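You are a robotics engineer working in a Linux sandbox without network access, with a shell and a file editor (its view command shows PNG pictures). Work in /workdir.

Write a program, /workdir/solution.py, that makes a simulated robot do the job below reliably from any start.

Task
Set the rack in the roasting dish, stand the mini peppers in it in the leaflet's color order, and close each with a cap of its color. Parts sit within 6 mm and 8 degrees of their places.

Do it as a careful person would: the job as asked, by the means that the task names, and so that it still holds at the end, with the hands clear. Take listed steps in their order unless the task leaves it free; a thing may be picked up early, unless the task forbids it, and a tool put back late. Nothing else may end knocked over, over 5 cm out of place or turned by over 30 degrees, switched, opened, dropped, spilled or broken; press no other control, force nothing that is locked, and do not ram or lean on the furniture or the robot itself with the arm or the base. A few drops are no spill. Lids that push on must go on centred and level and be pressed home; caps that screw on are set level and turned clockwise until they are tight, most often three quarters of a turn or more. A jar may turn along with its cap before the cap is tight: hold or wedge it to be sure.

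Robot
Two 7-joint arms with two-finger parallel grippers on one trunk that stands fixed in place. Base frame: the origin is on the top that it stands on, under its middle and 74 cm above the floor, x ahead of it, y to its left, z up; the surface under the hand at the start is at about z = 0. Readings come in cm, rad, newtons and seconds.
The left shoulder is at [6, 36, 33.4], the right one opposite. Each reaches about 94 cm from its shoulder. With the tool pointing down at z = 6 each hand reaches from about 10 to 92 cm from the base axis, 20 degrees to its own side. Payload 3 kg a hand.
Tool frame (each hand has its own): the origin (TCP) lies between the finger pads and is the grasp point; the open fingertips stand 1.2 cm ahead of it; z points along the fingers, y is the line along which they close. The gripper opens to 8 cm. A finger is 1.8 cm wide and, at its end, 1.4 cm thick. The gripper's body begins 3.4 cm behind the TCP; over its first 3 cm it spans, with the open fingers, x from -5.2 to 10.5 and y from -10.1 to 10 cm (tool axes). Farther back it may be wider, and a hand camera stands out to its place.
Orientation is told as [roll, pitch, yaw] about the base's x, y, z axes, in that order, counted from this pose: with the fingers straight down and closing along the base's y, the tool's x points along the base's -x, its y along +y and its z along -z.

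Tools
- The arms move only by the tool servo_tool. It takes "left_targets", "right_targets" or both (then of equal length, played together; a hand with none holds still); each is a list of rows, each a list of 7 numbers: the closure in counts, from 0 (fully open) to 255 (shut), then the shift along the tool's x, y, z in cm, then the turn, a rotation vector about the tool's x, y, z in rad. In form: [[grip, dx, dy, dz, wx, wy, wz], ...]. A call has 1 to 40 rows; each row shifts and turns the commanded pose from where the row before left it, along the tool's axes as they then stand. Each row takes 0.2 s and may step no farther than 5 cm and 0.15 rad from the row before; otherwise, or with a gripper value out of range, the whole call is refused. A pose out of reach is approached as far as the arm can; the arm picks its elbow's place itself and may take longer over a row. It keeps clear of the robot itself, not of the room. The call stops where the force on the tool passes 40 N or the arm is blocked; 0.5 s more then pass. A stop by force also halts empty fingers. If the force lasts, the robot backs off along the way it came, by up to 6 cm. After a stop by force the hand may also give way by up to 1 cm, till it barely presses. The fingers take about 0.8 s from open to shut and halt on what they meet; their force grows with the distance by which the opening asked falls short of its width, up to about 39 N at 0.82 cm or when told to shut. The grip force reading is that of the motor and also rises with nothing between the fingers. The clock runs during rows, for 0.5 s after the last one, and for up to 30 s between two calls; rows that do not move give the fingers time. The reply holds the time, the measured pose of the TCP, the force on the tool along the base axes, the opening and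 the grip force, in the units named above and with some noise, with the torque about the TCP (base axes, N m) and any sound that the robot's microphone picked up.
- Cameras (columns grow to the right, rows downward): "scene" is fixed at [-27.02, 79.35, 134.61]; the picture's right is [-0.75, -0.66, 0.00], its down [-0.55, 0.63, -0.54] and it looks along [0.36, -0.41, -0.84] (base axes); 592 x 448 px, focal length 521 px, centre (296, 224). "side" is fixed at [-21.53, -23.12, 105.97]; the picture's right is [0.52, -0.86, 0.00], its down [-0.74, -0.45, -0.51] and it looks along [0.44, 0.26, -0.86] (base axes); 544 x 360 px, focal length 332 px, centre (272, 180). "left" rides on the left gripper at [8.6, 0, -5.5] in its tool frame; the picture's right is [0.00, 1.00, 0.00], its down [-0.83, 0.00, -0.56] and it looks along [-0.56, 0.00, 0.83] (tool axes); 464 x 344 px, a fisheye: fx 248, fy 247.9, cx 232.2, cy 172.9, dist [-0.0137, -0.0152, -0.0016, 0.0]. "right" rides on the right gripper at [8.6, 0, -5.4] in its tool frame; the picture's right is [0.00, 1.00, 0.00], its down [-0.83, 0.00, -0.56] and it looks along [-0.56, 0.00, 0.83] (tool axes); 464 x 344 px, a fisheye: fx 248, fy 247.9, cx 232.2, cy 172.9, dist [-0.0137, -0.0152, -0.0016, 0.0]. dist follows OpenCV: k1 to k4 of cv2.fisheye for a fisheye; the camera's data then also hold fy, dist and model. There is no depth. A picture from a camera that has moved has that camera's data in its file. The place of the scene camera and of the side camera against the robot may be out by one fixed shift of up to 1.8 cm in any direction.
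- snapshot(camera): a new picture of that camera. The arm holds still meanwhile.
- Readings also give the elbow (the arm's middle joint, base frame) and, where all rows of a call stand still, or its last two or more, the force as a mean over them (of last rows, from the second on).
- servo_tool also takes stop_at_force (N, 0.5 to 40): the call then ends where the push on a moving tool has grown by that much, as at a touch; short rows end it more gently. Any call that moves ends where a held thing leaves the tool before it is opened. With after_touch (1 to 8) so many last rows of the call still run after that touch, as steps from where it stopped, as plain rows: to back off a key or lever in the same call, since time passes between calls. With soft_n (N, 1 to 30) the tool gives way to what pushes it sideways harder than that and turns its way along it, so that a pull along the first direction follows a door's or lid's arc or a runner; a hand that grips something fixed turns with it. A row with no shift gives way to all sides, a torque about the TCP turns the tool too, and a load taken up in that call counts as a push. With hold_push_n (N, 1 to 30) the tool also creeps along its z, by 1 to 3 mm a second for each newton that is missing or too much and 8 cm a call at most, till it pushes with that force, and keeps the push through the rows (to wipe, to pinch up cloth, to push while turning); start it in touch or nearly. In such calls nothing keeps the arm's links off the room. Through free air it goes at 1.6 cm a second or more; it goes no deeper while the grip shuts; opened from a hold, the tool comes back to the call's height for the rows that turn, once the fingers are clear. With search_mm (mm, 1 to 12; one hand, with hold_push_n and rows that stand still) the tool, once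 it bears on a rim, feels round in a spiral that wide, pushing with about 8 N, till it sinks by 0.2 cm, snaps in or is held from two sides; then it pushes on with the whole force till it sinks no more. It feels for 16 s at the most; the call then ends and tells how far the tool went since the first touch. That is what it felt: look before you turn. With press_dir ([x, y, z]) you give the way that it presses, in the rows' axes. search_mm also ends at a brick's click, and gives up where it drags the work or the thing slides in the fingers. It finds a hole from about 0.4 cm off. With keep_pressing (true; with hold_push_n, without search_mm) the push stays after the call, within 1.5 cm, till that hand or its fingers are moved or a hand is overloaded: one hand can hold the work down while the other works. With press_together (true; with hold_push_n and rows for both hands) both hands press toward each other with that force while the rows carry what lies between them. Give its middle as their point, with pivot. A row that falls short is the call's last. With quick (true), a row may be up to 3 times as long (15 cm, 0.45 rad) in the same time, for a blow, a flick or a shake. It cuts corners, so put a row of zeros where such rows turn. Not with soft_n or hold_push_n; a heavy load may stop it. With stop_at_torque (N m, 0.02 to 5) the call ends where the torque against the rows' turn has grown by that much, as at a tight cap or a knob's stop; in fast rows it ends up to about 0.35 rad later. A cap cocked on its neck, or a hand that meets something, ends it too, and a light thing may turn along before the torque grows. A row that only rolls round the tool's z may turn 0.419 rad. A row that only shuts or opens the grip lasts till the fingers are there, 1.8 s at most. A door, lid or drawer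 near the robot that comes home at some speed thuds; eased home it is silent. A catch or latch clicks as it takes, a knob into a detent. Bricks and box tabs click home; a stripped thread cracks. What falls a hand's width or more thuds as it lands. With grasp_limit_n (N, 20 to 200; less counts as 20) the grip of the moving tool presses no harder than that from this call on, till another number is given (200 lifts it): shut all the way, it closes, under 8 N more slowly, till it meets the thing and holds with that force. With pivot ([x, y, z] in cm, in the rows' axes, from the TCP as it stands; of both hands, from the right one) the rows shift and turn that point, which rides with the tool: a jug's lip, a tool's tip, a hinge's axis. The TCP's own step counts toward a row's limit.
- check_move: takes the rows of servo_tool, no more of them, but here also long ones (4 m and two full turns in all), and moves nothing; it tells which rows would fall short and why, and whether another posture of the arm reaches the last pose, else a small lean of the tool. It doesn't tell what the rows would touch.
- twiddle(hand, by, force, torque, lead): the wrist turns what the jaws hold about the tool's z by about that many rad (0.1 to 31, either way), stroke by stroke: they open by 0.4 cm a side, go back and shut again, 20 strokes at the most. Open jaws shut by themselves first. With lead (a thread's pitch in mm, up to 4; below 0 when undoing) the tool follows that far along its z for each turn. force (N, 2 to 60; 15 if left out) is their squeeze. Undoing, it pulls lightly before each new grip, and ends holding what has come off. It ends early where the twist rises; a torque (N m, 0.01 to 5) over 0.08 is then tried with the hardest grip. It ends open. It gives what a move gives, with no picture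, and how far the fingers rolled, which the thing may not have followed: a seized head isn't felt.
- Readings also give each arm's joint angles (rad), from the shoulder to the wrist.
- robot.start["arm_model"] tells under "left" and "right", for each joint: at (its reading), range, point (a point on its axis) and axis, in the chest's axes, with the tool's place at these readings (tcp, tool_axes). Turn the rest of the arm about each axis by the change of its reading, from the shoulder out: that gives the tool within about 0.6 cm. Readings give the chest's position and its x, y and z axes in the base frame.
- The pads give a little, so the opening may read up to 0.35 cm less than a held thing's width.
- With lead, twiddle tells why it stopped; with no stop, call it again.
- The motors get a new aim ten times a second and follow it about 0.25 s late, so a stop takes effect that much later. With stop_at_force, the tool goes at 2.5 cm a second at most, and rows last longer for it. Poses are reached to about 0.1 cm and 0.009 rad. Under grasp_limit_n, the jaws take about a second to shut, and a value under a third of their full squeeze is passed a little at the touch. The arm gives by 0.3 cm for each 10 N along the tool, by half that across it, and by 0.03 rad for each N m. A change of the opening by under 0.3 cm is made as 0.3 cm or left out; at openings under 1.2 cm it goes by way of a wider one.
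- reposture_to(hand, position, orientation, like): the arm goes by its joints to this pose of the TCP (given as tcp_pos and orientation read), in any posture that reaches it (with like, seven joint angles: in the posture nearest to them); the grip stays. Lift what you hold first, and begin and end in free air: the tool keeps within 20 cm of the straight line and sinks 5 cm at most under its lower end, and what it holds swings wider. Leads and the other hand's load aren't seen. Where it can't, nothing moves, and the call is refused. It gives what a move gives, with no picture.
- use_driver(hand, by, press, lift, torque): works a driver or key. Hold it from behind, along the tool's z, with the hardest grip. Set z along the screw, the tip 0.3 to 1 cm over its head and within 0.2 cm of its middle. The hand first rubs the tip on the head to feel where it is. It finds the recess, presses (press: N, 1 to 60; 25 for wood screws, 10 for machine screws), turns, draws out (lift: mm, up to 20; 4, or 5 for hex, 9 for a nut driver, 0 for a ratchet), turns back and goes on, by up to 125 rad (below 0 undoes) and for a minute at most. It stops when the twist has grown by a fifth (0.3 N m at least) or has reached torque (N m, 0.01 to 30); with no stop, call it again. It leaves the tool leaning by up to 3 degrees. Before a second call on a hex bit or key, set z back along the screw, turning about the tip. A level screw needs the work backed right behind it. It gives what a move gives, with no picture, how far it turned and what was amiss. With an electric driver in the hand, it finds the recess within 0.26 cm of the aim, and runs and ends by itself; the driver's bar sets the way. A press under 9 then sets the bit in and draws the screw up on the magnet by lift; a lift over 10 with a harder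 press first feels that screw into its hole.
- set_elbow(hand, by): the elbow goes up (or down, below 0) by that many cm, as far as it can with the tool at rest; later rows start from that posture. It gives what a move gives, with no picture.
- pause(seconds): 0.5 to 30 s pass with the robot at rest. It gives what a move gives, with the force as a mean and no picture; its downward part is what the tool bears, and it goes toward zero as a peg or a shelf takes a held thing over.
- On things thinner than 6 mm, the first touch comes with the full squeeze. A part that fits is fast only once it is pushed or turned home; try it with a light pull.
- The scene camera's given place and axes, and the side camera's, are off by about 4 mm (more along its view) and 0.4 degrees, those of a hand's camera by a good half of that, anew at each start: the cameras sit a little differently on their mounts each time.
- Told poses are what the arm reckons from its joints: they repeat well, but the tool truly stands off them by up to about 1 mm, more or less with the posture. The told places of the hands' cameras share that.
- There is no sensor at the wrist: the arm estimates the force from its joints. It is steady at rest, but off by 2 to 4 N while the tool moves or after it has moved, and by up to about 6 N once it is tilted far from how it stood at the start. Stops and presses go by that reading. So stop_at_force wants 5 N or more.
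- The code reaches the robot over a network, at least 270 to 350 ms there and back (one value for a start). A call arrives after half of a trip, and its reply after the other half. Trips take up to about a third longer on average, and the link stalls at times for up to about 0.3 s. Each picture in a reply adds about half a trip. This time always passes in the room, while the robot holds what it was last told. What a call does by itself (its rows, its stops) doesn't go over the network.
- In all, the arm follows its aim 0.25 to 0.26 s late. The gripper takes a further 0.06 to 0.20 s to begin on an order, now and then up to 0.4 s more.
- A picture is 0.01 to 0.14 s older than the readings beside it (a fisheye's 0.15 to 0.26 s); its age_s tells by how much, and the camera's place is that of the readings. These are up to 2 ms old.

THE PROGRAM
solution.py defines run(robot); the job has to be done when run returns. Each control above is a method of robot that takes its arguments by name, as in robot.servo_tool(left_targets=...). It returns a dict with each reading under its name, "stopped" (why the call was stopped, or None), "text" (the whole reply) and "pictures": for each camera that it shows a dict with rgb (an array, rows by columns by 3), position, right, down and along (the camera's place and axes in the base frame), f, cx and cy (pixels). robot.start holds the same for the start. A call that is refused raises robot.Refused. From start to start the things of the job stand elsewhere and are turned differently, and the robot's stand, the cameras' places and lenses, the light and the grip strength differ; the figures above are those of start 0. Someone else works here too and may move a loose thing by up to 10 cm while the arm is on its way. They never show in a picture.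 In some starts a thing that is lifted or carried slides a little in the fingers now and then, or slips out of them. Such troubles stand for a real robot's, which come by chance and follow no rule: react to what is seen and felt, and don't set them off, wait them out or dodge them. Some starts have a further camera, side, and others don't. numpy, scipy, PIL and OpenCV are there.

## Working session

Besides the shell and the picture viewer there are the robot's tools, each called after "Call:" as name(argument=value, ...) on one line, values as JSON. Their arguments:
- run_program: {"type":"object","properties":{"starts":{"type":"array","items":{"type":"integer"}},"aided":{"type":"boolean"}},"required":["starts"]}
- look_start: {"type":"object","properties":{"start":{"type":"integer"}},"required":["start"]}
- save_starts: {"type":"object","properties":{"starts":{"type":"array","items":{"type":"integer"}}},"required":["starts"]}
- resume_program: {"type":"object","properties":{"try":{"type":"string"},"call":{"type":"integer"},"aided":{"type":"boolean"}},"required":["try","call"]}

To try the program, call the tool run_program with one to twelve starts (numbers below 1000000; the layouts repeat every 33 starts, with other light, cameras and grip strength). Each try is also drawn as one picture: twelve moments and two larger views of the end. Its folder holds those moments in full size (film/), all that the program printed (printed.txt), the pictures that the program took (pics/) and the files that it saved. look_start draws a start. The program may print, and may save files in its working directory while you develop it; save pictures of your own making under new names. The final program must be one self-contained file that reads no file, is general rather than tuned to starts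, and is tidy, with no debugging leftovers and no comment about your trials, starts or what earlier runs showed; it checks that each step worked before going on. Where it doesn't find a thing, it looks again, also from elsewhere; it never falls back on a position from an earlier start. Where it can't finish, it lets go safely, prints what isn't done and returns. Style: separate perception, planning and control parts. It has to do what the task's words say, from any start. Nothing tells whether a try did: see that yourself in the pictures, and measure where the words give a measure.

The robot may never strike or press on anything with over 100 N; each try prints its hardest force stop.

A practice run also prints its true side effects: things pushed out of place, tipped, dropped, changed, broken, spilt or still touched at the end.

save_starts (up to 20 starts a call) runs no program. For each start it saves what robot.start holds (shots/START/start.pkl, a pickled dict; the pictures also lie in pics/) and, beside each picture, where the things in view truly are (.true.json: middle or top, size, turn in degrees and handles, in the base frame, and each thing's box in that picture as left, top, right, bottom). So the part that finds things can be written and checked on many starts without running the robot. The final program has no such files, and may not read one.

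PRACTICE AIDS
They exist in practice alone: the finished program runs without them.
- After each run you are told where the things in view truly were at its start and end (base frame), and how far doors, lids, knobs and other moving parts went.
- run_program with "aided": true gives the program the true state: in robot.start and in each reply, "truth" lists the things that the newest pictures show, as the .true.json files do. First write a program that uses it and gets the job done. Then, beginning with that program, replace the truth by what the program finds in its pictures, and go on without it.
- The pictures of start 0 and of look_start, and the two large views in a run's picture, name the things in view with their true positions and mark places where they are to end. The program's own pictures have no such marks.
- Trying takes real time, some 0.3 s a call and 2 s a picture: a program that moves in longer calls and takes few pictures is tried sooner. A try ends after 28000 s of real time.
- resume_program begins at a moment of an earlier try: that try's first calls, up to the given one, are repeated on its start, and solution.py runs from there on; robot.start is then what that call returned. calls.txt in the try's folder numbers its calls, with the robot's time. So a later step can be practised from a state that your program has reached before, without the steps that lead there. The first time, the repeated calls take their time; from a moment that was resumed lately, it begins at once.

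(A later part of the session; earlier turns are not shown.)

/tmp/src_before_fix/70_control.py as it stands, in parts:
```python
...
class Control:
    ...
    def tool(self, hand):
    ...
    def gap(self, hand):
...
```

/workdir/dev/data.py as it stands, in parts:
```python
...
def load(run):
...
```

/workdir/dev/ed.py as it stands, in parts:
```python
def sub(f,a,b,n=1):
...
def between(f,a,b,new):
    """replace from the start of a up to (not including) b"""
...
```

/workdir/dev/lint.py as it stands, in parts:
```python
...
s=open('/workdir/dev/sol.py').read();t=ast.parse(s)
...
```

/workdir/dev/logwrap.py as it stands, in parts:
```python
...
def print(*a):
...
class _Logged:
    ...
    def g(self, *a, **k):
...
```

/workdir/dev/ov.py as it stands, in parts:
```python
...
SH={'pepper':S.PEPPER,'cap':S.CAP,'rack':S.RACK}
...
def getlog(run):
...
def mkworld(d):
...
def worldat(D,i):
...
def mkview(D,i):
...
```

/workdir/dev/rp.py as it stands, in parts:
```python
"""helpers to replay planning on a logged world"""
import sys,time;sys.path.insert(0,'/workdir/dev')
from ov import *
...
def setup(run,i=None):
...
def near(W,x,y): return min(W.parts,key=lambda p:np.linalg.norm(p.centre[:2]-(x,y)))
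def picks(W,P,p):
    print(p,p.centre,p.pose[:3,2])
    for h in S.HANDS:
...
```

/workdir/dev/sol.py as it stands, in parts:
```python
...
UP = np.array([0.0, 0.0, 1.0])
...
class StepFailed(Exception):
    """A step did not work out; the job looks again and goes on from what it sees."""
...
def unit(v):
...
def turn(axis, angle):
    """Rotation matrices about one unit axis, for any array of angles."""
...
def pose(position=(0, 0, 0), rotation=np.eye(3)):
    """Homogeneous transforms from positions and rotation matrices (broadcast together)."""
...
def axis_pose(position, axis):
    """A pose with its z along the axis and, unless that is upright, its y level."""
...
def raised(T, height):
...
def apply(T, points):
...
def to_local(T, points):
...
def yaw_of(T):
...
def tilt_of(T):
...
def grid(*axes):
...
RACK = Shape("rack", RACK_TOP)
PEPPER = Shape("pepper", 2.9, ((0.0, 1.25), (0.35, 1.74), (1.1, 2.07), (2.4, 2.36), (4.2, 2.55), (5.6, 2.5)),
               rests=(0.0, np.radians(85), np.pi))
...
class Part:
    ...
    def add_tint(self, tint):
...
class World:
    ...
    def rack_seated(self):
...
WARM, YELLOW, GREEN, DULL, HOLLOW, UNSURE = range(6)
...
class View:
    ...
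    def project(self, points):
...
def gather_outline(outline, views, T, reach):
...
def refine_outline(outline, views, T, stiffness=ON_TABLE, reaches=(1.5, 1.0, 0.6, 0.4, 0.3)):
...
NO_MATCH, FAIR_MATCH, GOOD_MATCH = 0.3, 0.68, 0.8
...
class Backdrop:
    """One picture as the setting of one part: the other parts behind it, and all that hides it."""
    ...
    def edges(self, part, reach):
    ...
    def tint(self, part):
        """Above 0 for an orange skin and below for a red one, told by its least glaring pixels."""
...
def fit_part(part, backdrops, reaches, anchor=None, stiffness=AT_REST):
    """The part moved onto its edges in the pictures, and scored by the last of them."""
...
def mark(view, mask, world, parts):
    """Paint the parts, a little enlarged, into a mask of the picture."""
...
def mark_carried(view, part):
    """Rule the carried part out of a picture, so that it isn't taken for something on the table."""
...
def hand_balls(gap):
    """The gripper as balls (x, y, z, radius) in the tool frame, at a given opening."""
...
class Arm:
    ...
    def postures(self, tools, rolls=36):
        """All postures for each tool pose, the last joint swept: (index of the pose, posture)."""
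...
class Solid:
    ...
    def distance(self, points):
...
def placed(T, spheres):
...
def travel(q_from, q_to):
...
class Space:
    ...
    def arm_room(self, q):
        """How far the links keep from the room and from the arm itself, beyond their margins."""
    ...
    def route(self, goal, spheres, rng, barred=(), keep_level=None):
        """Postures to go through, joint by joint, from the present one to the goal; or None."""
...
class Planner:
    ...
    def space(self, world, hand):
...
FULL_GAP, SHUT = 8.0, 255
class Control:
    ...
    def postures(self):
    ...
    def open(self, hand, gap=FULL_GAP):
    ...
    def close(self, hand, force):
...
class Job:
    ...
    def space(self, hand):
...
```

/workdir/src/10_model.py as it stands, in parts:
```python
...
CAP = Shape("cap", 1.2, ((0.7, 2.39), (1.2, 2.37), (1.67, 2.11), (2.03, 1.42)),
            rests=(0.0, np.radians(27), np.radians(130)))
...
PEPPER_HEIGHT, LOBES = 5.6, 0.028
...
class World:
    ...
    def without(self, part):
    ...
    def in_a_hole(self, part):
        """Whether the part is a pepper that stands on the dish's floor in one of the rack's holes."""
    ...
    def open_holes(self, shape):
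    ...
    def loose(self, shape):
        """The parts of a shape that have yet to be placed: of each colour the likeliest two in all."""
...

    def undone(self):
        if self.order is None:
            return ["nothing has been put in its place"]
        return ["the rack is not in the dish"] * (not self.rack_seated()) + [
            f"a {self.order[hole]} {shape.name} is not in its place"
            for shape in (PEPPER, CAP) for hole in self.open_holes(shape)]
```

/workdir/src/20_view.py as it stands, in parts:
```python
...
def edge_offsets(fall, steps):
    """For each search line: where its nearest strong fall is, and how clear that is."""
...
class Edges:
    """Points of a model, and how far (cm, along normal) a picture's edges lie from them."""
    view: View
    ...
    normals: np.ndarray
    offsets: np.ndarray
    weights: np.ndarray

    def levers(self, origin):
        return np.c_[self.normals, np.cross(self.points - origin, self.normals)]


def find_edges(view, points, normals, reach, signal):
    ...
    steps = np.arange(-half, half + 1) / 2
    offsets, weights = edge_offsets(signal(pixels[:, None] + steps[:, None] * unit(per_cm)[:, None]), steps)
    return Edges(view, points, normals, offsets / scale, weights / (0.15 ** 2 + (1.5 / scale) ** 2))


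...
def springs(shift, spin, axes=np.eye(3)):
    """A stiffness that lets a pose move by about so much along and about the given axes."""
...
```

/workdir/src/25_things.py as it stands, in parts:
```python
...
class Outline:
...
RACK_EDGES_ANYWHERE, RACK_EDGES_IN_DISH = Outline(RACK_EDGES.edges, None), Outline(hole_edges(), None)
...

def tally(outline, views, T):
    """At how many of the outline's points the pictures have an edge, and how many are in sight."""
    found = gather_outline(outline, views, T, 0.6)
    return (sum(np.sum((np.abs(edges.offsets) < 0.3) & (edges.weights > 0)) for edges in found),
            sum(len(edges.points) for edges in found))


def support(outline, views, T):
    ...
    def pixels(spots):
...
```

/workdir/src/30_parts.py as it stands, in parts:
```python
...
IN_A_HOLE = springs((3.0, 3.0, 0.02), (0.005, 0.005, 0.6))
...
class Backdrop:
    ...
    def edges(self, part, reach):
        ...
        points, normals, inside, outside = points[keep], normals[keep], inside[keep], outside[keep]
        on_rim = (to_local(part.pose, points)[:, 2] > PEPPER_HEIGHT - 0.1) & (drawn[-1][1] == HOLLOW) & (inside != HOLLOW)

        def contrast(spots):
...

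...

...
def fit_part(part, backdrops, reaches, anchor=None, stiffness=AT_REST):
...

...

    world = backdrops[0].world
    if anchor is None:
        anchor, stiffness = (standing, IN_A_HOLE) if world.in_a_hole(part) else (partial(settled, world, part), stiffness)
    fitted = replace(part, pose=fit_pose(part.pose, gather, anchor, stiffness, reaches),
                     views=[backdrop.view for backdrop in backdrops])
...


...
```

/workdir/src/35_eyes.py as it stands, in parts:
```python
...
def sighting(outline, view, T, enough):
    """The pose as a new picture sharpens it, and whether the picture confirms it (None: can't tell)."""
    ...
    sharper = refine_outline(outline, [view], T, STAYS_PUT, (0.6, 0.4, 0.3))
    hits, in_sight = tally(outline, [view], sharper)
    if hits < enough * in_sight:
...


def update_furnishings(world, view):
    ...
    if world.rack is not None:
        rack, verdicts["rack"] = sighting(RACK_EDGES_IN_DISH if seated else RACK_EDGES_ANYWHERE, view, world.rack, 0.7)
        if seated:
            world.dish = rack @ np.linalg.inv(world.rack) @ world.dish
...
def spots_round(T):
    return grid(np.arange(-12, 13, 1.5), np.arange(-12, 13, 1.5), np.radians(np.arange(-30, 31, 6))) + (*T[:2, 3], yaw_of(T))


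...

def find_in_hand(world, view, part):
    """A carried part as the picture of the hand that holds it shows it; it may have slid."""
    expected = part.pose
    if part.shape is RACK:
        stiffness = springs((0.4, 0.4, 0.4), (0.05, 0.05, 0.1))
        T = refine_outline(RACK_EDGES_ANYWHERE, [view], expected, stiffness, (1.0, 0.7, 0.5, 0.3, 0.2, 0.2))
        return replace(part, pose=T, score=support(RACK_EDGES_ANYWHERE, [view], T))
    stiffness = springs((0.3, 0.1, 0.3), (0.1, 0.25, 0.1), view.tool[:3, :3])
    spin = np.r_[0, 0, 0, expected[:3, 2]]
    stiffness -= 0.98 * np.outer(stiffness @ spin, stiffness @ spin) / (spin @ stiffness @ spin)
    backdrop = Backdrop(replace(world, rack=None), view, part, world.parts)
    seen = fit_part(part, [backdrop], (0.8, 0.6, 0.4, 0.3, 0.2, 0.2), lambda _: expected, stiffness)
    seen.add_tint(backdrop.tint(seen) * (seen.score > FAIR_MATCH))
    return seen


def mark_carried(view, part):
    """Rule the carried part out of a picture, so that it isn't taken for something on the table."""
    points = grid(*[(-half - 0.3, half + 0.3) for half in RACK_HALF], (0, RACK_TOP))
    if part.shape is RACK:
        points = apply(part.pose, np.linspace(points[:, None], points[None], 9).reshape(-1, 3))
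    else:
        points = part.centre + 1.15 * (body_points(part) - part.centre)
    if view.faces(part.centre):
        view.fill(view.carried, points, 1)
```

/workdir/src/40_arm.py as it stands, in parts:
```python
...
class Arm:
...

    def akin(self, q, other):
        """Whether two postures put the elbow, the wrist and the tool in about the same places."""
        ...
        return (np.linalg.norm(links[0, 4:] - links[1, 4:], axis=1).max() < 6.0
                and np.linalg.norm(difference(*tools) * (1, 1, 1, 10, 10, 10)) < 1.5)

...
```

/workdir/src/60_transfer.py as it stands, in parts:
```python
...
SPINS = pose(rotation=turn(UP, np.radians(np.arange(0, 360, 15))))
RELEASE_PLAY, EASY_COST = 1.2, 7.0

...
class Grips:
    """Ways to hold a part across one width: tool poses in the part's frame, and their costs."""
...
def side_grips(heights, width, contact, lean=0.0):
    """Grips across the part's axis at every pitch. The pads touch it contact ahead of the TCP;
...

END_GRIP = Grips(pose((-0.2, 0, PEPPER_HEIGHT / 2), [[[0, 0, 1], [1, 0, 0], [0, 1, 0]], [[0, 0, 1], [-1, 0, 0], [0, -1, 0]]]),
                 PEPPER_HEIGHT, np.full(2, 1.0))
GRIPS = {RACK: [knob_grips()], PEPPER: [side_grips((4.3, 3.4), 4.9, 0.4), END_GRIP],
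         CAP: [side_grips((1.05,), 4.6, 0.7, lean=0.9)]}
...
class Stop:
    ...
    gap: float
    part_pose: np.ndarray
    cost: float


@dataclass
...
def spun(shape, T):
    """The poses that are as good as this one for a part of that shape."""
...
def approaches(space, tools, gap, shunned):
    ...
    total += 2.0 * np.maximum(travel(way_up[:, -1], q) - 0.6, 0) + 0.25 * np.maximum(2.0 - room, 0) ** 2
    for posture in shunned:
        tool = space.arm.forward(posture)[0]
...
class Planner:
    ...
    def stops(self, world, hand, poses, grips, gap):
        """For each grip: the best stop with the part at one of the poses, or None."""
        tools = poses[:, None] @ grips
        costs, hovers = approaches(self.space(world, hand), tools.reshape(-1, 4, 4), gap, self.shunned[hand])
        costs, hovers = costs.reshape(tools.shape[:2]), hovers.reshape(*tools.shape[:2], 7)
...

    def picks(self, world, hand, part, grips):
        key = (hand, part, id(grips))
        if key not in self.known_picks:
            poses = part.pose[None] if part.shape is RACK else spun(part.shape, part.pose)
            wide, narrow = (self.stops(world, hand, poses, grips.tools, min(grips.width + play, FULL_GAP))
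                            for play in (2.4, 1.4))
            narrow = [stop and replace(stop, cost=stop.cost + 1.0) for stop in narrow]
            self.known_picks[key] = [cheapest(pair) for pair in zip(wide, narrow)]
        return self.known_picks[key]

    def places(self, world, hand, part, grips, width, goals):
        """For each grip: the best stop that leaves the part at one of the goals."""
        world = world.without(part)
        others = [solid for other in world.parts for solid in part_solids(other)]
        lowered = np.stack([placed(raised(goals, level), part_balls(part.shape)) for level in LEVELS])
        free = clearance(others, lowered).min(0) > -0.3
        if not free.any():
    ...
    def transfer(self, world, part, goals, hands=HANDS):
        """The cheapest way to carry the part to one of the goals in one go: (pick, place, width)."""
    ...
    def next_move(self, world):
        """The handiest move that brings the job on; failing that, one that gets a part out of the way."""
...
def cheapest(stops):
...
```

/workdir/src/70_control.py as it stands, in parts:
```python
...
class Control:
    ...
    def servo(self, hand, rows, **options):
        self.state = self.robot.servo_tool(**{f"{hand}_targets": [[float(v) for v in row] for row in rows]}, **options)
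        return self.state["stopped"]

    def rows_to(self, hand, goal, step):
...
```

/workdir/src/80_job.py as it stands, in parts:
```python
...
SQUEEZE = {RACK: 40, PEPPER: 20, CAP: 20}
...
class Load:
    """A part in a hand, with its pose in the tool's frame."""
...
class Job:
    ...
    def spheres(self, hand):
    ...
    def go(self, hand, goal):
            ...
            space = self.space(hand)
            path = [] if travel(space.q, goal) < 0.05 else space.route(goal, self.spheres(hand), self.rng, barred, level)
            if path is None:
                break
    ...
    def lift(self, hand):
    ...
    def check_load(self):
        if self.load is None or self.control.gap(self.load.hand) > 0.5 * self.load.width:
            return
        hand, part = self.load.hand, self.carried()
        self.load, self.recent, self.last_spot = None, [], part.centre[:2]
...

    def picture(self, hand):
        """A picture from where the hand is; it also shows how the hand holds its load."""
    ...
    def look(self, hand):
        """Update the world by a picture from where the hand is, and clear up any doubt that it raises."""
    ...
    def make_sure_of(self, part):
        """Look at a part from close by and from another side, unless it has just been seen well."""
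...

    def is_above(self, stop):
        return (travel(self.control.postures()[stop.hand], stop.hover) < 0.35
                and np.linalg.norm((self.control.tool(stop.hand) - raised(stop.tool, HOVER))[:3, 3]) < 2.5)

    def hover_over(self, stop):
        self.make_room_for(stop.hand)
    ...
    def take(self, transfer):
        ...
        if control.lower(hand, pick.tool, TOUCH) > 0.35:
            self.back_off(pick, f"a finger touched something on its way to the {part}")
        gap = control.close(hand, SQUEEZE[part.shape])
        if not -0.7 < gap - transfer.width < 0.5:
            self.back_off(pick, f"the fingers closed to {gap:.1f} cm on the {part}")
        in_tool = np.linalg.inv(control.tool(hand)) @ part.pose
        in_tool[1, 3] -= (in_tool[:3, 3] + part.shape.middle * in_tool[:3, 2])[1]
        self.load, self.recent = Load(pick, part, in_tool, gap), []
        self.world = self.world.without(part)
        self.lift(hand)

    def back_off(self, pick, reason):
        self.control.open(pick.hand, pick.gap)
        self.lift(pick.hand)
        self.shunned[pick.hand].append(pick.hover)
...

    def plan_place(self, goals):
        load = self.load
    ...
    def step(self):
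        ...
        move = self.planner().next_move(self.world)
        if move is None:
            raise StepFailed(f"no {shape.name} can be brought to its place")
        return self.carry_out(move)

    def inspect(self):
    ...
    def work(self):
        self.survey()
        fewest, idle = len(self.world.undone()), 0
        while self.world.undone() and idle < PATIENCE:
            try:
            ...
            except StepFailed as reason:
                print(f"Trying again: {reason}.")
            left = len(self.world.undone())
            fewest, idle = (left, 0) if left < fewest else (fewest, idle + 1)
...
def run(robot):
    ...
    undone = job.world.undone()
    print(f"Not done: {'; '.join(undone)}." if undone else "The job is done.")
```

```bash
cd /workdir && export OMP_NUM_THREADS=1 && cat > dev/e6.py <<'E'
from rp import *
W,P=setup('014_start28');p=near(W,20.7,-40.1)
h='right';sp=P.space(W,h);g=S.END_GRIP
SP=S.pose(rotation=S.turn(S.UP,np.radians(np.arange(0,360,7.5))))
tools=((S.axis_pose(p.pose[:3,3],p.pose[:3,2])@SP)[:,None]@g.tools).reshape(-1,4,4)
keep=np.flatnonzero((tools[:,2,2]<-0.3)&(tools[:,0,2]<0.1))
sph=S.hand_balls(g.width+1.4)
for j in keep:
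    b=S.placed(tools[j],sph);d=np.array([s.distance(b[:,:3])-b[:,3] for s in sp.solids+sp.column]);si,bi=np.unravel_index(d.argmin(),d.shape)
    i,q=sp.arm.postures(tools[j:j+1])
    print(tools[j,:3,2],tools[j,:3,0],'%.2f'%d.min(),'solid',si-len(sp.solids),sph[bi],len(q),sp.arm_room(q).max().round(1) if len(q) else '')
E
cd dev && python3 e6.py
```

```text
[ 0.01  0.05 -1.  ] [ 0.98 -0.18  0.  ] -0.88 solid 1 [-4.6  -1.1  -4.7   0.75] 9 1.4
[ 0.01  0.05 -1.  ] [-0.98  0.18  0.  ] -6.64 solid 1 [ 9.3  0.6 -6.5  1.9] 8 1.4
[-0.9   0.19 -0.38] [ 0.39 -0.02 -0.92] -5.45 solid -81 [ 9.3  0.6 -6.5  1.9] 15 1.1
[-0.9   0.19 -0.38] [-0.39  0.02  0.92] -0.68 solid -81 [-4.6  -1.1  -4.7   0.75] 23 1.1
[-0.85  0.18 -0.5 ] [ 0.5  -0.05 -0.86] -4.13 solid -81 [ 9.3  0.6 -6.5  1.9] 15 1.2
[-0.85  0.18 -0.5 ] [-0.5   0.05  0.86] -0.14 solid -79 [  0.   -8.5 -12.    2.4] 23 1.2
[-0.77  0.18 -0.61] [ 0.61 -0.07 -0.79] -2.73 solid -81 [ 9.3  0.6 -6.5  1.9] 16 1.4
[-0.77  0.18 -0.61] [-0.61  0.07  0.79] -0.05 solid -79 [  0.   -8.5 -12.    2.4] 23 1.4
[-0.69  0.17 -0.71] [ 0.7  -0.09 -0.71] -1.27 solid -81 [ 9.3  0.6 -6.5  1.9] 16 1.6
[-0.69  0.17 -0.71] [-0.7   0.09  0.71] 0.08 solid -79 [  0.   -8.5 -12.    2.4] 24 1.7
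[-0.59  0.15 -0.79] [ 0.79 -0.11 -0.61] 0.22 solid -81 [ 9.3  0.6 -6.5  1.9] 14 2.0
[-0.59  0.15 -0.79] [-0.79  0.11  0.61] -0.67 solid 1 [ 9.3  0.6 -6.5  1.9] 24 2.0
[-0.48  0.14 -0.86] [ 0.86 -0.13 -0.5 ] 0.65 solid -61 [ 0.6  -3.85  0.9   0.4 ] 4 -14.3
[-0.48  0.14 -0.86] [-0.86  0.13  0.5 ] -2.07 solid 1 [ 9.3  0.6 -6.5  1.9] 4 2.4
[-0.37  0.12 -0.92] [ 0.91 -0.15 -0.38] 0.65 solid -61 [ 0.6  -3.85  0.9   0.4 ] 8 -5.8
[-0.37  0.12 -0.92] [-0.91  0.15  0.38] -3.38 solid 1 [ 9.3  0.6 -6.5  1.9] 4 -6.1
[-0.24  0.1  -0.96] [ 0.95 -0.16 -0.26] 0.55 solid 1 [-4.6  -1.1  -4.7   0.75] 17 -4.0
[-0.24  0.1  -0.96] [-0.95  0.16  0.26] -4.60 solid 1 [ 9.3  0.6 -6.5  1.9] 16 -4.1
[-0.12  0.08 -0.99] [ 0.98 -0.17 -0.13] -0.20 solid 1 [-4.6  -1.1  -4.7   0.75] 19 0.1
[-0.12  0.08 -0.99] [-0.98  0.17  0.13] -5.69 solid 1 [ 9.3  0.6 -6.5  1.9] 17 0.3
```

```bash
cd /workdir && export OMP_NUM_THREADS=1 && cat > dev/e7.py <<'E'
from rp import *
import glob,os
def tal(outline,v,T,w):
    f=S.gather_outline(outline,[v],T,0.6)
    if not f: return 0,0
    e=f[0];sc=np.linalg.norm((v.project(e.points+0.1*e.normals)-v.project(e.points))/0.1,axis=-1)
    clear=e.weights*(0.15**2+(1.5/sc)**2)
    return int(np.sum((np.abs(e.offsets)<0.3)&(clear>w))),len(e.points)
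for run in ['014_start28','014_start17','014_start4','014_start6','013_start0','013_start1']:
    D=getlog(run);out=[]
    for i in range(12,len(D['log'])):
        d=worldat(D,i-1);W=mkworld(d)
        if W.rack is None or W.rack_seated(): 
            if W.rack is not None: break
            continue
        v=mkview(D,i);S.mark(v,v.crowded,W,W.parts)
        if np.linalg.norm(W.rack[:3,3]-v.eye)>40: continue
        tr=[t for t in D['log'][i][2].get('truth',[]) if 'rack' in t['name']]
        err=np.linalg.norm(np.subtract(tr[0]['centre'][:2],W.rack[:2,3])) if tr else -1
        r=[]
        for o in (S.RACK_EDGES_ANYWHERE,S.RACK_EDGES):
            T=S.refine_outline(o,[v],W.rack,S.STAYS_PUT,(0.6,0.4,0.3))
            for w in (0,0.5):
                h,n=tal(o,v,T,w);r.append('%.2f'%(h/max(n,1)))
        out.append('%d:e%.1f n%d %s'%(i,err,n,'/'.join(r)))
    print(run,' | '.join(out[:9]))
E
cd dev && python3 e7.py
```

```text
014_start28 12:e0.4 n127 1.00/1.00/1.00/1.00 | 13:e0.2 n133 1.00/1.00/1.00/1.00 | 14:e0.1 n180 1.00/1.00/1.00/1.00 | 15:e9.0 n179 0.75/0.65/0.63/0.55 | 16:e8.7 n169 0.75/0.56/0.57/0.47 | 17:e8.7 n170 0.72/0.56/0.55/0.43 | 18:e8.7 n143 0.78/0.63/0.58/0.49 | 19:e8.7 n143 0.79/0.63/0.65/0.51 | 20:e8.7 n180 0.82/0.63/0.61/0.56
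014_start17 12:e0.4 n126 1.00/1.00/1.00/1.00 | 13:e0.1 n145 1.00/1.00/1.00/1.00 | 14:e0.0 n190 1.00/1.00/1.00/1.00 | 15:e0.0 n182 0.36/0.09/0.13/0.05
014_start4 12:e0.4 n123 1.00/1.00/1.00/1.00 | 13:e0.1 n151 1.00/1.00/1.00/1.00 | 14:e0.2 n188 1.00/1.00/1.00/1.00 | 15:e0.2 n184 0.48/0.13/0.19/0.10
014_start6 12:e0.3 n132 1.00/1.00/1.00/1.00 | 13:e0.1 n125 1.00/1.00/1.00/1.00 | 14:e0.2 n198 1.00/1.00/1.00/1.00 | 15:e0.1 n200 0.39/0.12/0.14/0.07
013_start0 12:e0.3 n132 1.00/1.00/1.00/1.00 | 13:e0.1 n133 1.00/1.00/1.00/1.00 | 14:e0.1 n206 1.00/1.00/1.00/1.00 | 15:e0.2 n205 0.28/0.09/0.08/0.04
013_start1 12:e0.4 n141 1.00/1.00/1.00/1.00 | 13:e0.1 n126 1.00/1.00/1.00/1.00 | 14:e0.1 n208 1.00/1.00/1.00/1.00 | 15:e0.1 n200 1.00/1.00/1.00/1.00 | 16:e0.1 n204 0.54/0.11/0.16/0.05
```

```bash
cd /workdir && export OMP_NUM_THREADS=1 && cat > dev/e7.py <<'E'
from rp import *
def tal(outline,v,T,w):
    f=S.gather_outline(outline,[v],T,0.6)
    if not f: return 0,0
    e=f[0];sc=np.linalg.norm((v.project(e.points+0.1*e.normals)-v.project(e.points))/0.1,axis=-1)
    clear=e.weights*(0.15**2+(1.5/sc)**2)
    return int(np.sum((np.abs(e.offsets)<0.3)&(clear>w))),len(e.points)
for run in ['014_start28','014_start17','014_start4','014_start6','013_start0','013_start1']:
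    D=getlog(run);R={}
    for i in range(12,len(D['log'])):
        d=worldat(D,i);W=mkworld(d)
        v=mkview(D,i);S.mark(v,v.crowded,W,W.parts);l=d['load']
        if l: S.mark_carried(v,S.Part(SH[l[0]],l[1],l[2]))
        if np.linalg.norm(W.dish[:3,3]-v.eye)>40: continue
        for name,o,T0 in (('dish',S.DISH_EDGES,W.dish),('rack',S.RACK_EDGES_IN_DISH,W.rack)):
            if name=='rack' and not W.rack_seated(): continue
            for tag,sh in (('ok',(0,0,0)),('x8',(8,0,0)),('y8',(0,8.6,0)),('x3',(3,0,0))):
                T=T0@S.pose(sh)
                if tal(o,v,T,0)[1]<25: continue
                T=S.refine_outline(o,[v],T,S.STAYS_PUT,(0.6,0.4,0.3))
                for w in (0,0.5):
                    h,n=tal(o,v,T,w);R.setdefault((name,w,tag),[]).append(h/max(n,1))
    print(run)
    for name in ('dish','rack'):
        for w in (0,0.5):
            print('  ',name,w,' '.join('%s %s'%(tag,np.percentile(R[name,w,tag],(0,5,50) if tag=='ok' else (50,90,100))) for tag in ('ok','x8','y8','x3') if (name,w,tag) in R))
E
cd dev && python3 e7.py
```

```text
014_start28
   dish 0 ok [0.52 0.69 0.92] x8 [0.71 0.8  0.9 ] y8 [0.54 0.62 0.64] x3 [0.71 0.81 0.85]
   dish 0.5 ok [0.52 0.69 0.92] x8 [0.61 0.74 0.81] y8 [0.45 0.51 0.52] x3 [0.67 0.76 0.82]
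   rack 0 ok [1. 1. 1.] x8 [0.76 0.97 1.  ] y8 [0.64 0.78 0.8 ] x3 [0.61 0.65 0.67]
   rack 0.5 ok [0.99 0.99 1.  ] x8 [0.68 0.97 1.  ] y8 [0.49 0.76 0.8 ] x3 [0.28 0.35 0.36]
014_start17
   dish 0 ok [0.76 0.8  0.93] x8 [0.6  0.71 0.86] y8 [0.35 0.49 0.5 ] x3 [0.6  0.68 0.72]
   dish 0.5 ok [0.76 0.8  0.93] x8 [0.59 0.7  0.81] y8 [0.3  0.47 0.5 ] x3 [0.59 0.68 0.72]
   rack 0 ok [0.97 0.98 1.  ] x8 [0.83 0.95 1.  ] y8 [0.7  0.84 1.  ] x3 [0.45 0.51 0.56]
   rack 0.5 ok [0.87 0.91 0.98] x8 [0.78 0.88 1.  ] y8 [0.56 0.8  1.  ] x3 [0.23 0.3  0.41]
014_start4
   dish 0 ok [0.96 0.96 0.96] x8 [0.57 0.65 1.  ] y8 [0.68 0.68 0.68] x3 [0.48 0.58 0.92]
   dish 0.5 ok [0.96 0.96 0.96] x8 [0.46 0.54 1.  ] y8 [0.68 0.68 0.68] x3 [0.42 0.48 0.9 ]
   rack 0 ok [0.96 0.97 0.99] x8 [0.75 0.86 0.99] y8 [0.89 0.99 1.  ] x3 [0.54 0.57 0.58]
   rack 0.5 ok [0.96 0.97 0.98] x8 [0.58 0.67 0.99] y8 [0.88 0.99 1.  ] x3 [0.25 0.3  0.31]
014_start6
   dish 0 ok [0.61 0.72 0.93] x8 [0.62 0.91 0.95] y8 [0.36 0.62 0.69] x3 [0.71 0.88 0.97]
   dish 0.5 ok [0.61 0.72 0.93] x8 [0.57 0.9  0.94] y8 [0.32 0.54 0.65] x3 [0.69 0.88 0.97]
   rack 0 ok [0.96 0.96 1.  ] x8 [0.74 0.95 1.  ] y8 [0.54 0.76 0.87] x3 [0.44 0.53 0.65]
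   rack 0.5 ok [0.93 0.94 0.98] x8 [0.62 0.95 1.  ] y8 [0.42 0.7  0.87] x3 [0.22 0.29 0.55]
013_start0
   dish 0 ok [0.59 0.69 0.93] x8 [0.69 0.99 1.  ] y8 [0.43 0.53 0.58] x3 [0.73 0.9  1.  ]
   dish 0.5 ok [0.59 0.69 0.93] x8 [0.67 0.97 1.  ] y8 [0.34 0.49 0.55] x3 [0.72 0.9  1.  ]
   rack 0 ok [0.98 0.98 1.  ] x8 [0.82 0.95 0.98] y8 [0.56 0.84 0.98] x3 [0.45 0.57 0.74]
   rack 0.5 ok [0.97 0.98 1.  ] x8 [0.78 0.95 0.98] y8 [0.36 0.79 0.98] x3 [0.25 0.36 0.74]
013_start1
   dish 0 ok [0.77 0.84 0.93] x8 [0.64 0.91 1.  ] y8 [0.38 0.54 0.64] x3 [0.73 0.9  1.  ]
   dish 0.5 ok [0.77 0.84 0.93] x8 [0.6  0.89 1.  ] y8 [0.35 0.5  0.56] x3 [0.71 0.89 1.  ]
   rack 0 ok [0.99 1.   1.  ] x8 [0.77 0.98 1.  ] y8 [0.66 0.99 1.  ] x3 [0.54 0.65 0.7 ]
   rack 0.5 ok [0.99 1.   1.  ] x8 [0.74 0.98 1.  ] y8 [0.48 0.98 1.  ] x3 [0.24 0.33 0.39]
```

```bash
cd /workdir && cat > /tmp/p1.py <<'E'
import sys;sys.path.insert(0,'/workdir/dev')
from ed import *
# clear edges
sub('src/20_view.py','''    offsets: np.ndarray
    weights: np.ndarray
''','''    offsets: np.ndarray
    clarity: np.ndarray
    weights: np.ndarray
''')
sub('src/20_view.py','''    offsets, weights = edge_offsets(signal(pixels[:, None] + steps[:, None] * unit(per_cm)[:, None]), steps)
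    return Edges(view, points, normals, offsets / scale, weights / (0.15 ** 2 + (1.5 / scale) ** 2))''',
'''    offsets, clarity = edge_offsets(signal(pixels[:, None] + steps[:, None] * unit(per_cm)[:, None]), steps)
    return Edges(view, points, normals, offsets / scale, clarity, clarity / (0.15 ** 2 + (1.5 / scale) ** 2))''')
sub('src/25_things.py','def tally(outline, views, T):','def tally(outline, views, T, clarity=0.0):')
sub('src/25_things.py','(edges.weights > 0)) for edges','(edges.clarity > clarity)) for edges')
sub('src/35_eyes.py','hits, in_sight = tally(outline, [view], sharper)','hits, in_sight = tally(outline, [view], sharper, clarity=0.5)')
sub('src/35_eyes.py','''        rack, verdicts["rack"] = sighting(RACK_EDGES_IN_DISH if seated else RACK_EDGES_ANYWHERE, view, world.rack, 0.7)
''','''        rack, verdicts["rack"] = sighting(RACK_EDGES_IN_DISH if seated else RACK_EDGES_ANYWHERE, view, world.rack, 0.8)
''')
sub('src/35_eyes.py','''    return grid(np.arange(-12, 13, 1.5), np.arange(-12, 13, 1.5), np.radians(np.arange(-30, 31, 6))) + (*T[:2, 3], yaw_of(T))
''','''    shifts = np.arange(-12, 13, 1.5)
    return grid(shifts, shifts, np.radians(np.arange(-30, 31, 6))) + (*T[:2, 3], yaw_of(T))
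''')
between('src/35_eyes.py','def find_in_hand','def mark_carried','''def find_in_hand(world, view, part):
    """A carried part as the picture of the hand that holds it shows it; it may have slid or swung."""
    if part.shape is RACK:
        stiffness = springs((0.4, 0.4, 0.4), (0.05, 0.05, 0.1))

        def fit(start):
            T = refine_outline(RACK_EDGES_ANYWHERE, [view], start, stiffness, (1.0, 0.7, 0.5, 0.3, 0.2, 0.2))
            return replace(part, pose=T, score=support(RACK_EDGES_ANYWHERE, [view], T))

        return best_after_slides(fit, view.tool, part.pose, (0, 0.6), (0, -0.12, 0.12), enough=0.8)

    stiffness = springs((0.3, 0.1, 0.3), (0.1, 0.25, 0.1), view.tool[:3, :3])
    spin = np.r_[0, 0, 0, part.pose[:3, 2]]
    stiffness -= 0.98 * np.outer(stiffness @ spin, stiffness @ spin) / (spin @ stiffness @ spin)
    backdrop = Backdrop(replace(world, rack=None), view, part, world.parts)

    def fit(start):
        return fit_part(replace(part, pose=start), [backdrop], (0.8, 0.6, 0.4, 0.3, 0.2, 0.2), lambda _: start, stiffness)

    drops = (0, 0.7, 1.4, 2.1) if part.shape is PEPPER else (0, 0.5)
    seen = best_after_slides(fit, view.tool, part.pose, drops, (0, -0.3, 0.3), enough=0.9)
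    seen.add_tint(backdrop.tint(seen) * (seen.score > FAIR_MATCH))
    return seen


def best_after_slides(fit, tool, T, drops, swings, enough):
    """The fit from a held pose or, if clearly better, from where a slide in the fingers would leave it."""
    best = None
    for swing, drop in grid(swings, drops):
        seen = fit(raised(tool @ pose(rotation=turn((0, 1, 0), swing)) @ np.linalg.inv(tool) @ T, -drop))
        if best is None or seen.score > best.score + 0.05:
            best = seen
        if best.score > enough:
            break
    return best


''')
# akin
sub('src/40_arm.py','def akin(self, q, other):','def akin(self, q, other, play=1.5):')
sub('src/40_arm.py','(1, 1, 1, 10, 10, 10)) < 1.5)','(1, 1, 1, 10, 10, 10)) < play)')
between('src/80_job.py','    def is_above','    def hover_over','''    def is_above(self, stop):
        return self.arms[stop.hand].akin(self.control.postures()[stop.hand], stop.hover, play=3.0)

''')
sub('src/60_transfer.py','''    for posture in shunned:''','''    total += 1.0 * (travel(way_up[:, -1], space.q) > 0.3)
    for posture in shunned:''')
sub('src/60_transfer.py','RELEASE_PLAY, EASY_COST = 1.2, 7.0','RELEASE_PLAY, EASY_COST = 1.2, 9.0')
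# slips
sub('src/70_control.py','''    def picture(self, hand):''','''    def lost_hold(self):
        return "left the tool" in (self.state.get("stopped") or "")

    def picture(self, hand):''')
sub('src/70_control.py','''        return self.state["stopped"]
''','')
sub('src/80_job.py','''        if self.load is None or self.control.gap(self.load.hand) > 0.5 * self.load.width:
            return
''','''        if self.load is None:
            return
        if not self.control.lost_hold() and self.control.gap(self.load.hand) > 0.5 * self.load.width:
            return
''')
E
python3 /tmp/p1.py && grep -n "self.servo\|\.servo(" src/*.py
```

```text
src/70_control.py:46:        self.servo(hand, self.rows_to(hand, goal, 1.5))
src/70_control.py:50:        self.servo(hand, self.rows_to(hand, goal, 0.4), stop_at_force=touch)
src/70_control.py:68:            self.servo(hand, [[closure, 0, 0, 0, 0, 0, 0]])
src/70_control.py:72:        self.servo(hand, [[SHUT, 0, 0, 0, 0, 0, 0]], grasp_limit_n=force)
```

```bash
cd /workdir && cat > /tmp/p2.py <<'E'
import sys;sys.path.insert(0,'/workdir/dev')
from ed import *
sub('src/60_transfer.py','''RELEASE_PLAY, EASY_COST''','''SKEWS = pose(rotation=Rotation.from_rotvec([(0.2, 0, 0), (-0.2, 0, 0), (0, 0, 0.25), (0, 0, -0.25)]).as_matrix())
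RELEASE_PLAY, EASY_COST''')
between('src/60_transfer.py','END_GRIP = ','GRIPS = {','''def end_grips():
    """Grips of a pepper from its bottom to its mouth."""
    turned = [((0, 0, 1), (side, 0, 0), (0, side, 0)) for side in (1, -1)]
    return Grips(pose((-0.2, 0, PEPPER_HEIGHT / 2), turned), PEPPER_HEIGHT, np.full(2, 1.0))


''')
sub('src/60_transfer.py','[side_grips((4.3, 3.4), 4.9, 0.4), END_GRIP]','[side_grips((3.9, 4.5, 3.2), 4.9, 0.4), end_grips()]')
sub('src/60_transfer.py','''    part_pose: np.ndarray
    cost: float
''','''    part_pose: np.ndarray
    cost: float
    skew: np.ndarray = field(default_factory=pose)      # of the fingers; the part turns by it as they close
''')
between('src/60_transfer.py','    def picks(','    def places(','''    def picks(self, world, hand, part, grips):
        """For each grip: the best stop that takes the part, if need be with the fingers askew."""
        def stops(play, extra_cost, skew):
            poses = part.pose[None] if part.shape is RACK else spun(part.shape, part.pose)
            return [stop and replace(stop, cost=stop.cost + extra_cost, skew=skew)
                    for stop in self.stops(world, hand, poses, grips.tools @ skew, grips.width + play)]

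        key = (hand, part, id(grips))
        if key not in self.known_picks:
            options = [stops(2.4, 0.0, pose()), stops(1.4, 1.0, pose())]
            if part.shape is not RACK and not any(map(any, options)):
                options = [stops(1.9, 4.0, skew) for skew in SKEWS]
            self.known_picks[key] = [cheapest(alike) for alike in zip(*options)]
        return self.known_picks[key]

''')
sub('src/60_transfer.py','''        tools = poses[:, None] @ grips
''','''        tools, gap = poses[:, None] @ grips, min(gap, FULL_GAP)
''')
between('src/80_job.py','        gap = control.close(hand','    def back_off','''        gap = control.close(hand, SQUEEZE[part.shape])
        in_tool = pick.skew @ np.linalg.inv(control.tool(hand)) @ part.pose
        endwise = in_tool[1, 2]     # if so, one pad sinks into the pepper's mouth
        if not -0.7 - 0.7 * abs(endwise) < gap - transfer.width < 0.5:
            self.back_off(transfer, f"the fingers closed to {gap:.1f} cm on the {part}")
        sunk = (transfer.width - gap) * endwise
        in_tool[1, 3] += sunk / 2 - apply(in_tool, [part.shape.middle * UP])[0, 1]
        self.load, self.recent = Load(pick, part, in_tool, gap + 2 * abs(sunk)), []
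        self.world = self.world.without(part)
        self.lift(hand)

''')
sub('src/80_job.py','''            self.back_off(pick, f"a finger''','''            self.back_off(transfer, f"a finger''')
between('src/80_job.py','    def back_off','    def plan_place','''    def back_off(self, transfer, reason):
        pick = transfer.pick
        self.control.open(pick.hand, pick.gap)
        self.lift(pick.hand)
        self.shunned[pick.hand].append(pick.hover)
        self.recent = []
        if transfer.part.shape is RACK:
            self.world.doubts.add("rack")
        self.look(pick.hand)
        raise StepFailed(reason)

''')
sub('src/80_job.py','''        if move is None:
            raise''','''        if move is None:
            for part in self.world.loose(shape):
                self.make_sure_of(part)
            raise''')
sub('src/80_job.py','''        fewest, idle = len(self.world.undone()), 0
''','''        fewest, idle, told = len(self.world.undone()), 0, None
''')
sub('src/80_job.py','''                print(f"Trying again: {reason}.")
''','''                if str(reason) != told:
                    told = str(reason)
                    print(f"Trying again: {told}.")
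''')
sub('src/80_job.py','''            path = [] if travel(space.q, goal) < 0.05 else space.route(goal, self.spheres(hand), self.rng, barred, level)
''','''            if travel(space.q, goal) < 0.05:
                return
            path = space.route(goal, self.spheres(hand), self.rng, barred, level)
''')
sub('src/80_job.py','''print(f"Not done: {'; '.join(undone)}." if undone''','''print(f"Not in place: {', '.join(undone)}." if undone''')
between('src/10_model.py','    def undone',None,'''    def undone(self):
        if self.order is None:
            return ["the rack", "all peppers", "all caps"]
        return ["the rack"] * (not self.rack_seated()) + [
            f"{self.order[hole]} {shape.name} {hole + 1}" for shape in (PEPPER, CAP) for hole in self.open_holes(shape)]

''')
sub('src/30_parts.py','''        on_rim = (to_local(part.pose, points)[:, 2] > PEPPER_HEIGHT - 0.1) & (drawn[-1][1] == HOLLOW) & (inside != HOLLOW)
''','''        on_top = to_local(part.pose, points)[:, 2] > PEPPER_HEIGHT - 0.1
        on_rim = on_top & (drawn[-1][1] == HOLLOW) & (inside != HOLLOW)
''')
sub('src/30_parts.py','''    if anchor is None:
        anchor, stiffness = (standing, IN_A_HOLE) if world.in_a_hole(part) else (partial(settled, world, part), stiffness)
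''','''    if anchor is None and world.in_a_hole(part):
        anchor, stiffness = standing, IN_A_HOLE
    anchor = anchor or partial(settled, world, part)
''')
sub('src/35_eyes.py','''        return fit_part(replace(part, pose=start), [backdrop], (0.8, 0.6, 0.4, 0.3, 0.2, 0.2), lambda _: start, stiffness)
''','''        reaches = (0.8, 0.6, 0.4, 0.3, 0.2, 0.2)
        return fit_part(replace(part, pose=start), [backdrop], reaches, lambda _: start, stiffness)
''')
E
python3 /tmp/p2.py && python3 dev/build.py logwrap && python3 dev/lint.py; export OMP_NUM_THREADS=1; cat > dev/e6.py <<'E'
from rp import *
W,P=setup('014_start28');p=near(W,20.7,-40.1);picks(W,P,p)
t=time.time();m=P.next_move(W);print(m and (m.hole,m.transfer.cost,m.transfer.pick.hand,m.transfer.place.part_pose[:3,3]),time.time()-t)
W,P=setup('014_start17');p=near(W,66,-25);picks(W,P,p)
t=time.time();m=P.next_move(W);print(m and (m.hole,m.transfer.cost,m.transfer.pick.hand,m.transfer.place.part_pose[:3,3]),time.time()-t)
# in-hand slide
D=getlog('014_start6')
for i in (53,56,57,58):
    d=worldat(D,i);l=d['load']
    if not l: continue
    W=mkworld(d);v=mkview(D,i);p=S.Part(SH[l[0]],l[1],l[2]);t=time.time();s=S.find_in_hand(W,v,p)
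    print(i,l[3],s.score,(np.linalg.inv(v.tool)@s.pose)[:3,3],np.degrees(S.tilt_of(s.pose)),time.time()-t)
E
cd dev; python3 e6.py
```

```text
undefined set()
unused []
long [] lines 2326
red pepper [ 20.68 -40.12   2.49] [-0.18 -0.98 -0.05]
   left 4.9 0 None
   left 5.6 1 (np.float64(9.5), array([-0.51, -0.06, -0.86]), array([-0.08, -0.99,  0.12]), 7.5)
   right 4.9 0 None
   right 5.6 1 (np.float64(6.4), array([-0.71, -0.03, -0.7 ]), array([ 0.04,  1.  , -0.09]), 7.5)
(None, np.float64(9.536517806760243), 'right', array([ 25.11, -10.  ,   3.25])) 4.042603254318237
red pepper [ 66.36 -26.26   1.63] [ 0.77  0.57 -0.27]
   left 4.9 0 None
   left 5.6 0 None
   right 4.9 0 None
   right 5.6 0 None
None 0.039283037185668945
53 0.9533499939348405 0.9557243942804461 [ 2.61 -0.05  4.13] 1.3282823276395253 0.009529352188110352
56 0.3463499111287871 0.9228828449448071 [ 0.18 -0.    6.1 ] 2.9953125092948616 0.021625041961669922
57 0.6928397959773148 0.87692992095896 [0.28 0.03 6.05] 5.7242814252634915 0.11012458801269531
58 0.6377318108484586 0.9486693378901933 [ 0.55 -0.04  5.96] 9.613677449176617 0.015774250030517578
```

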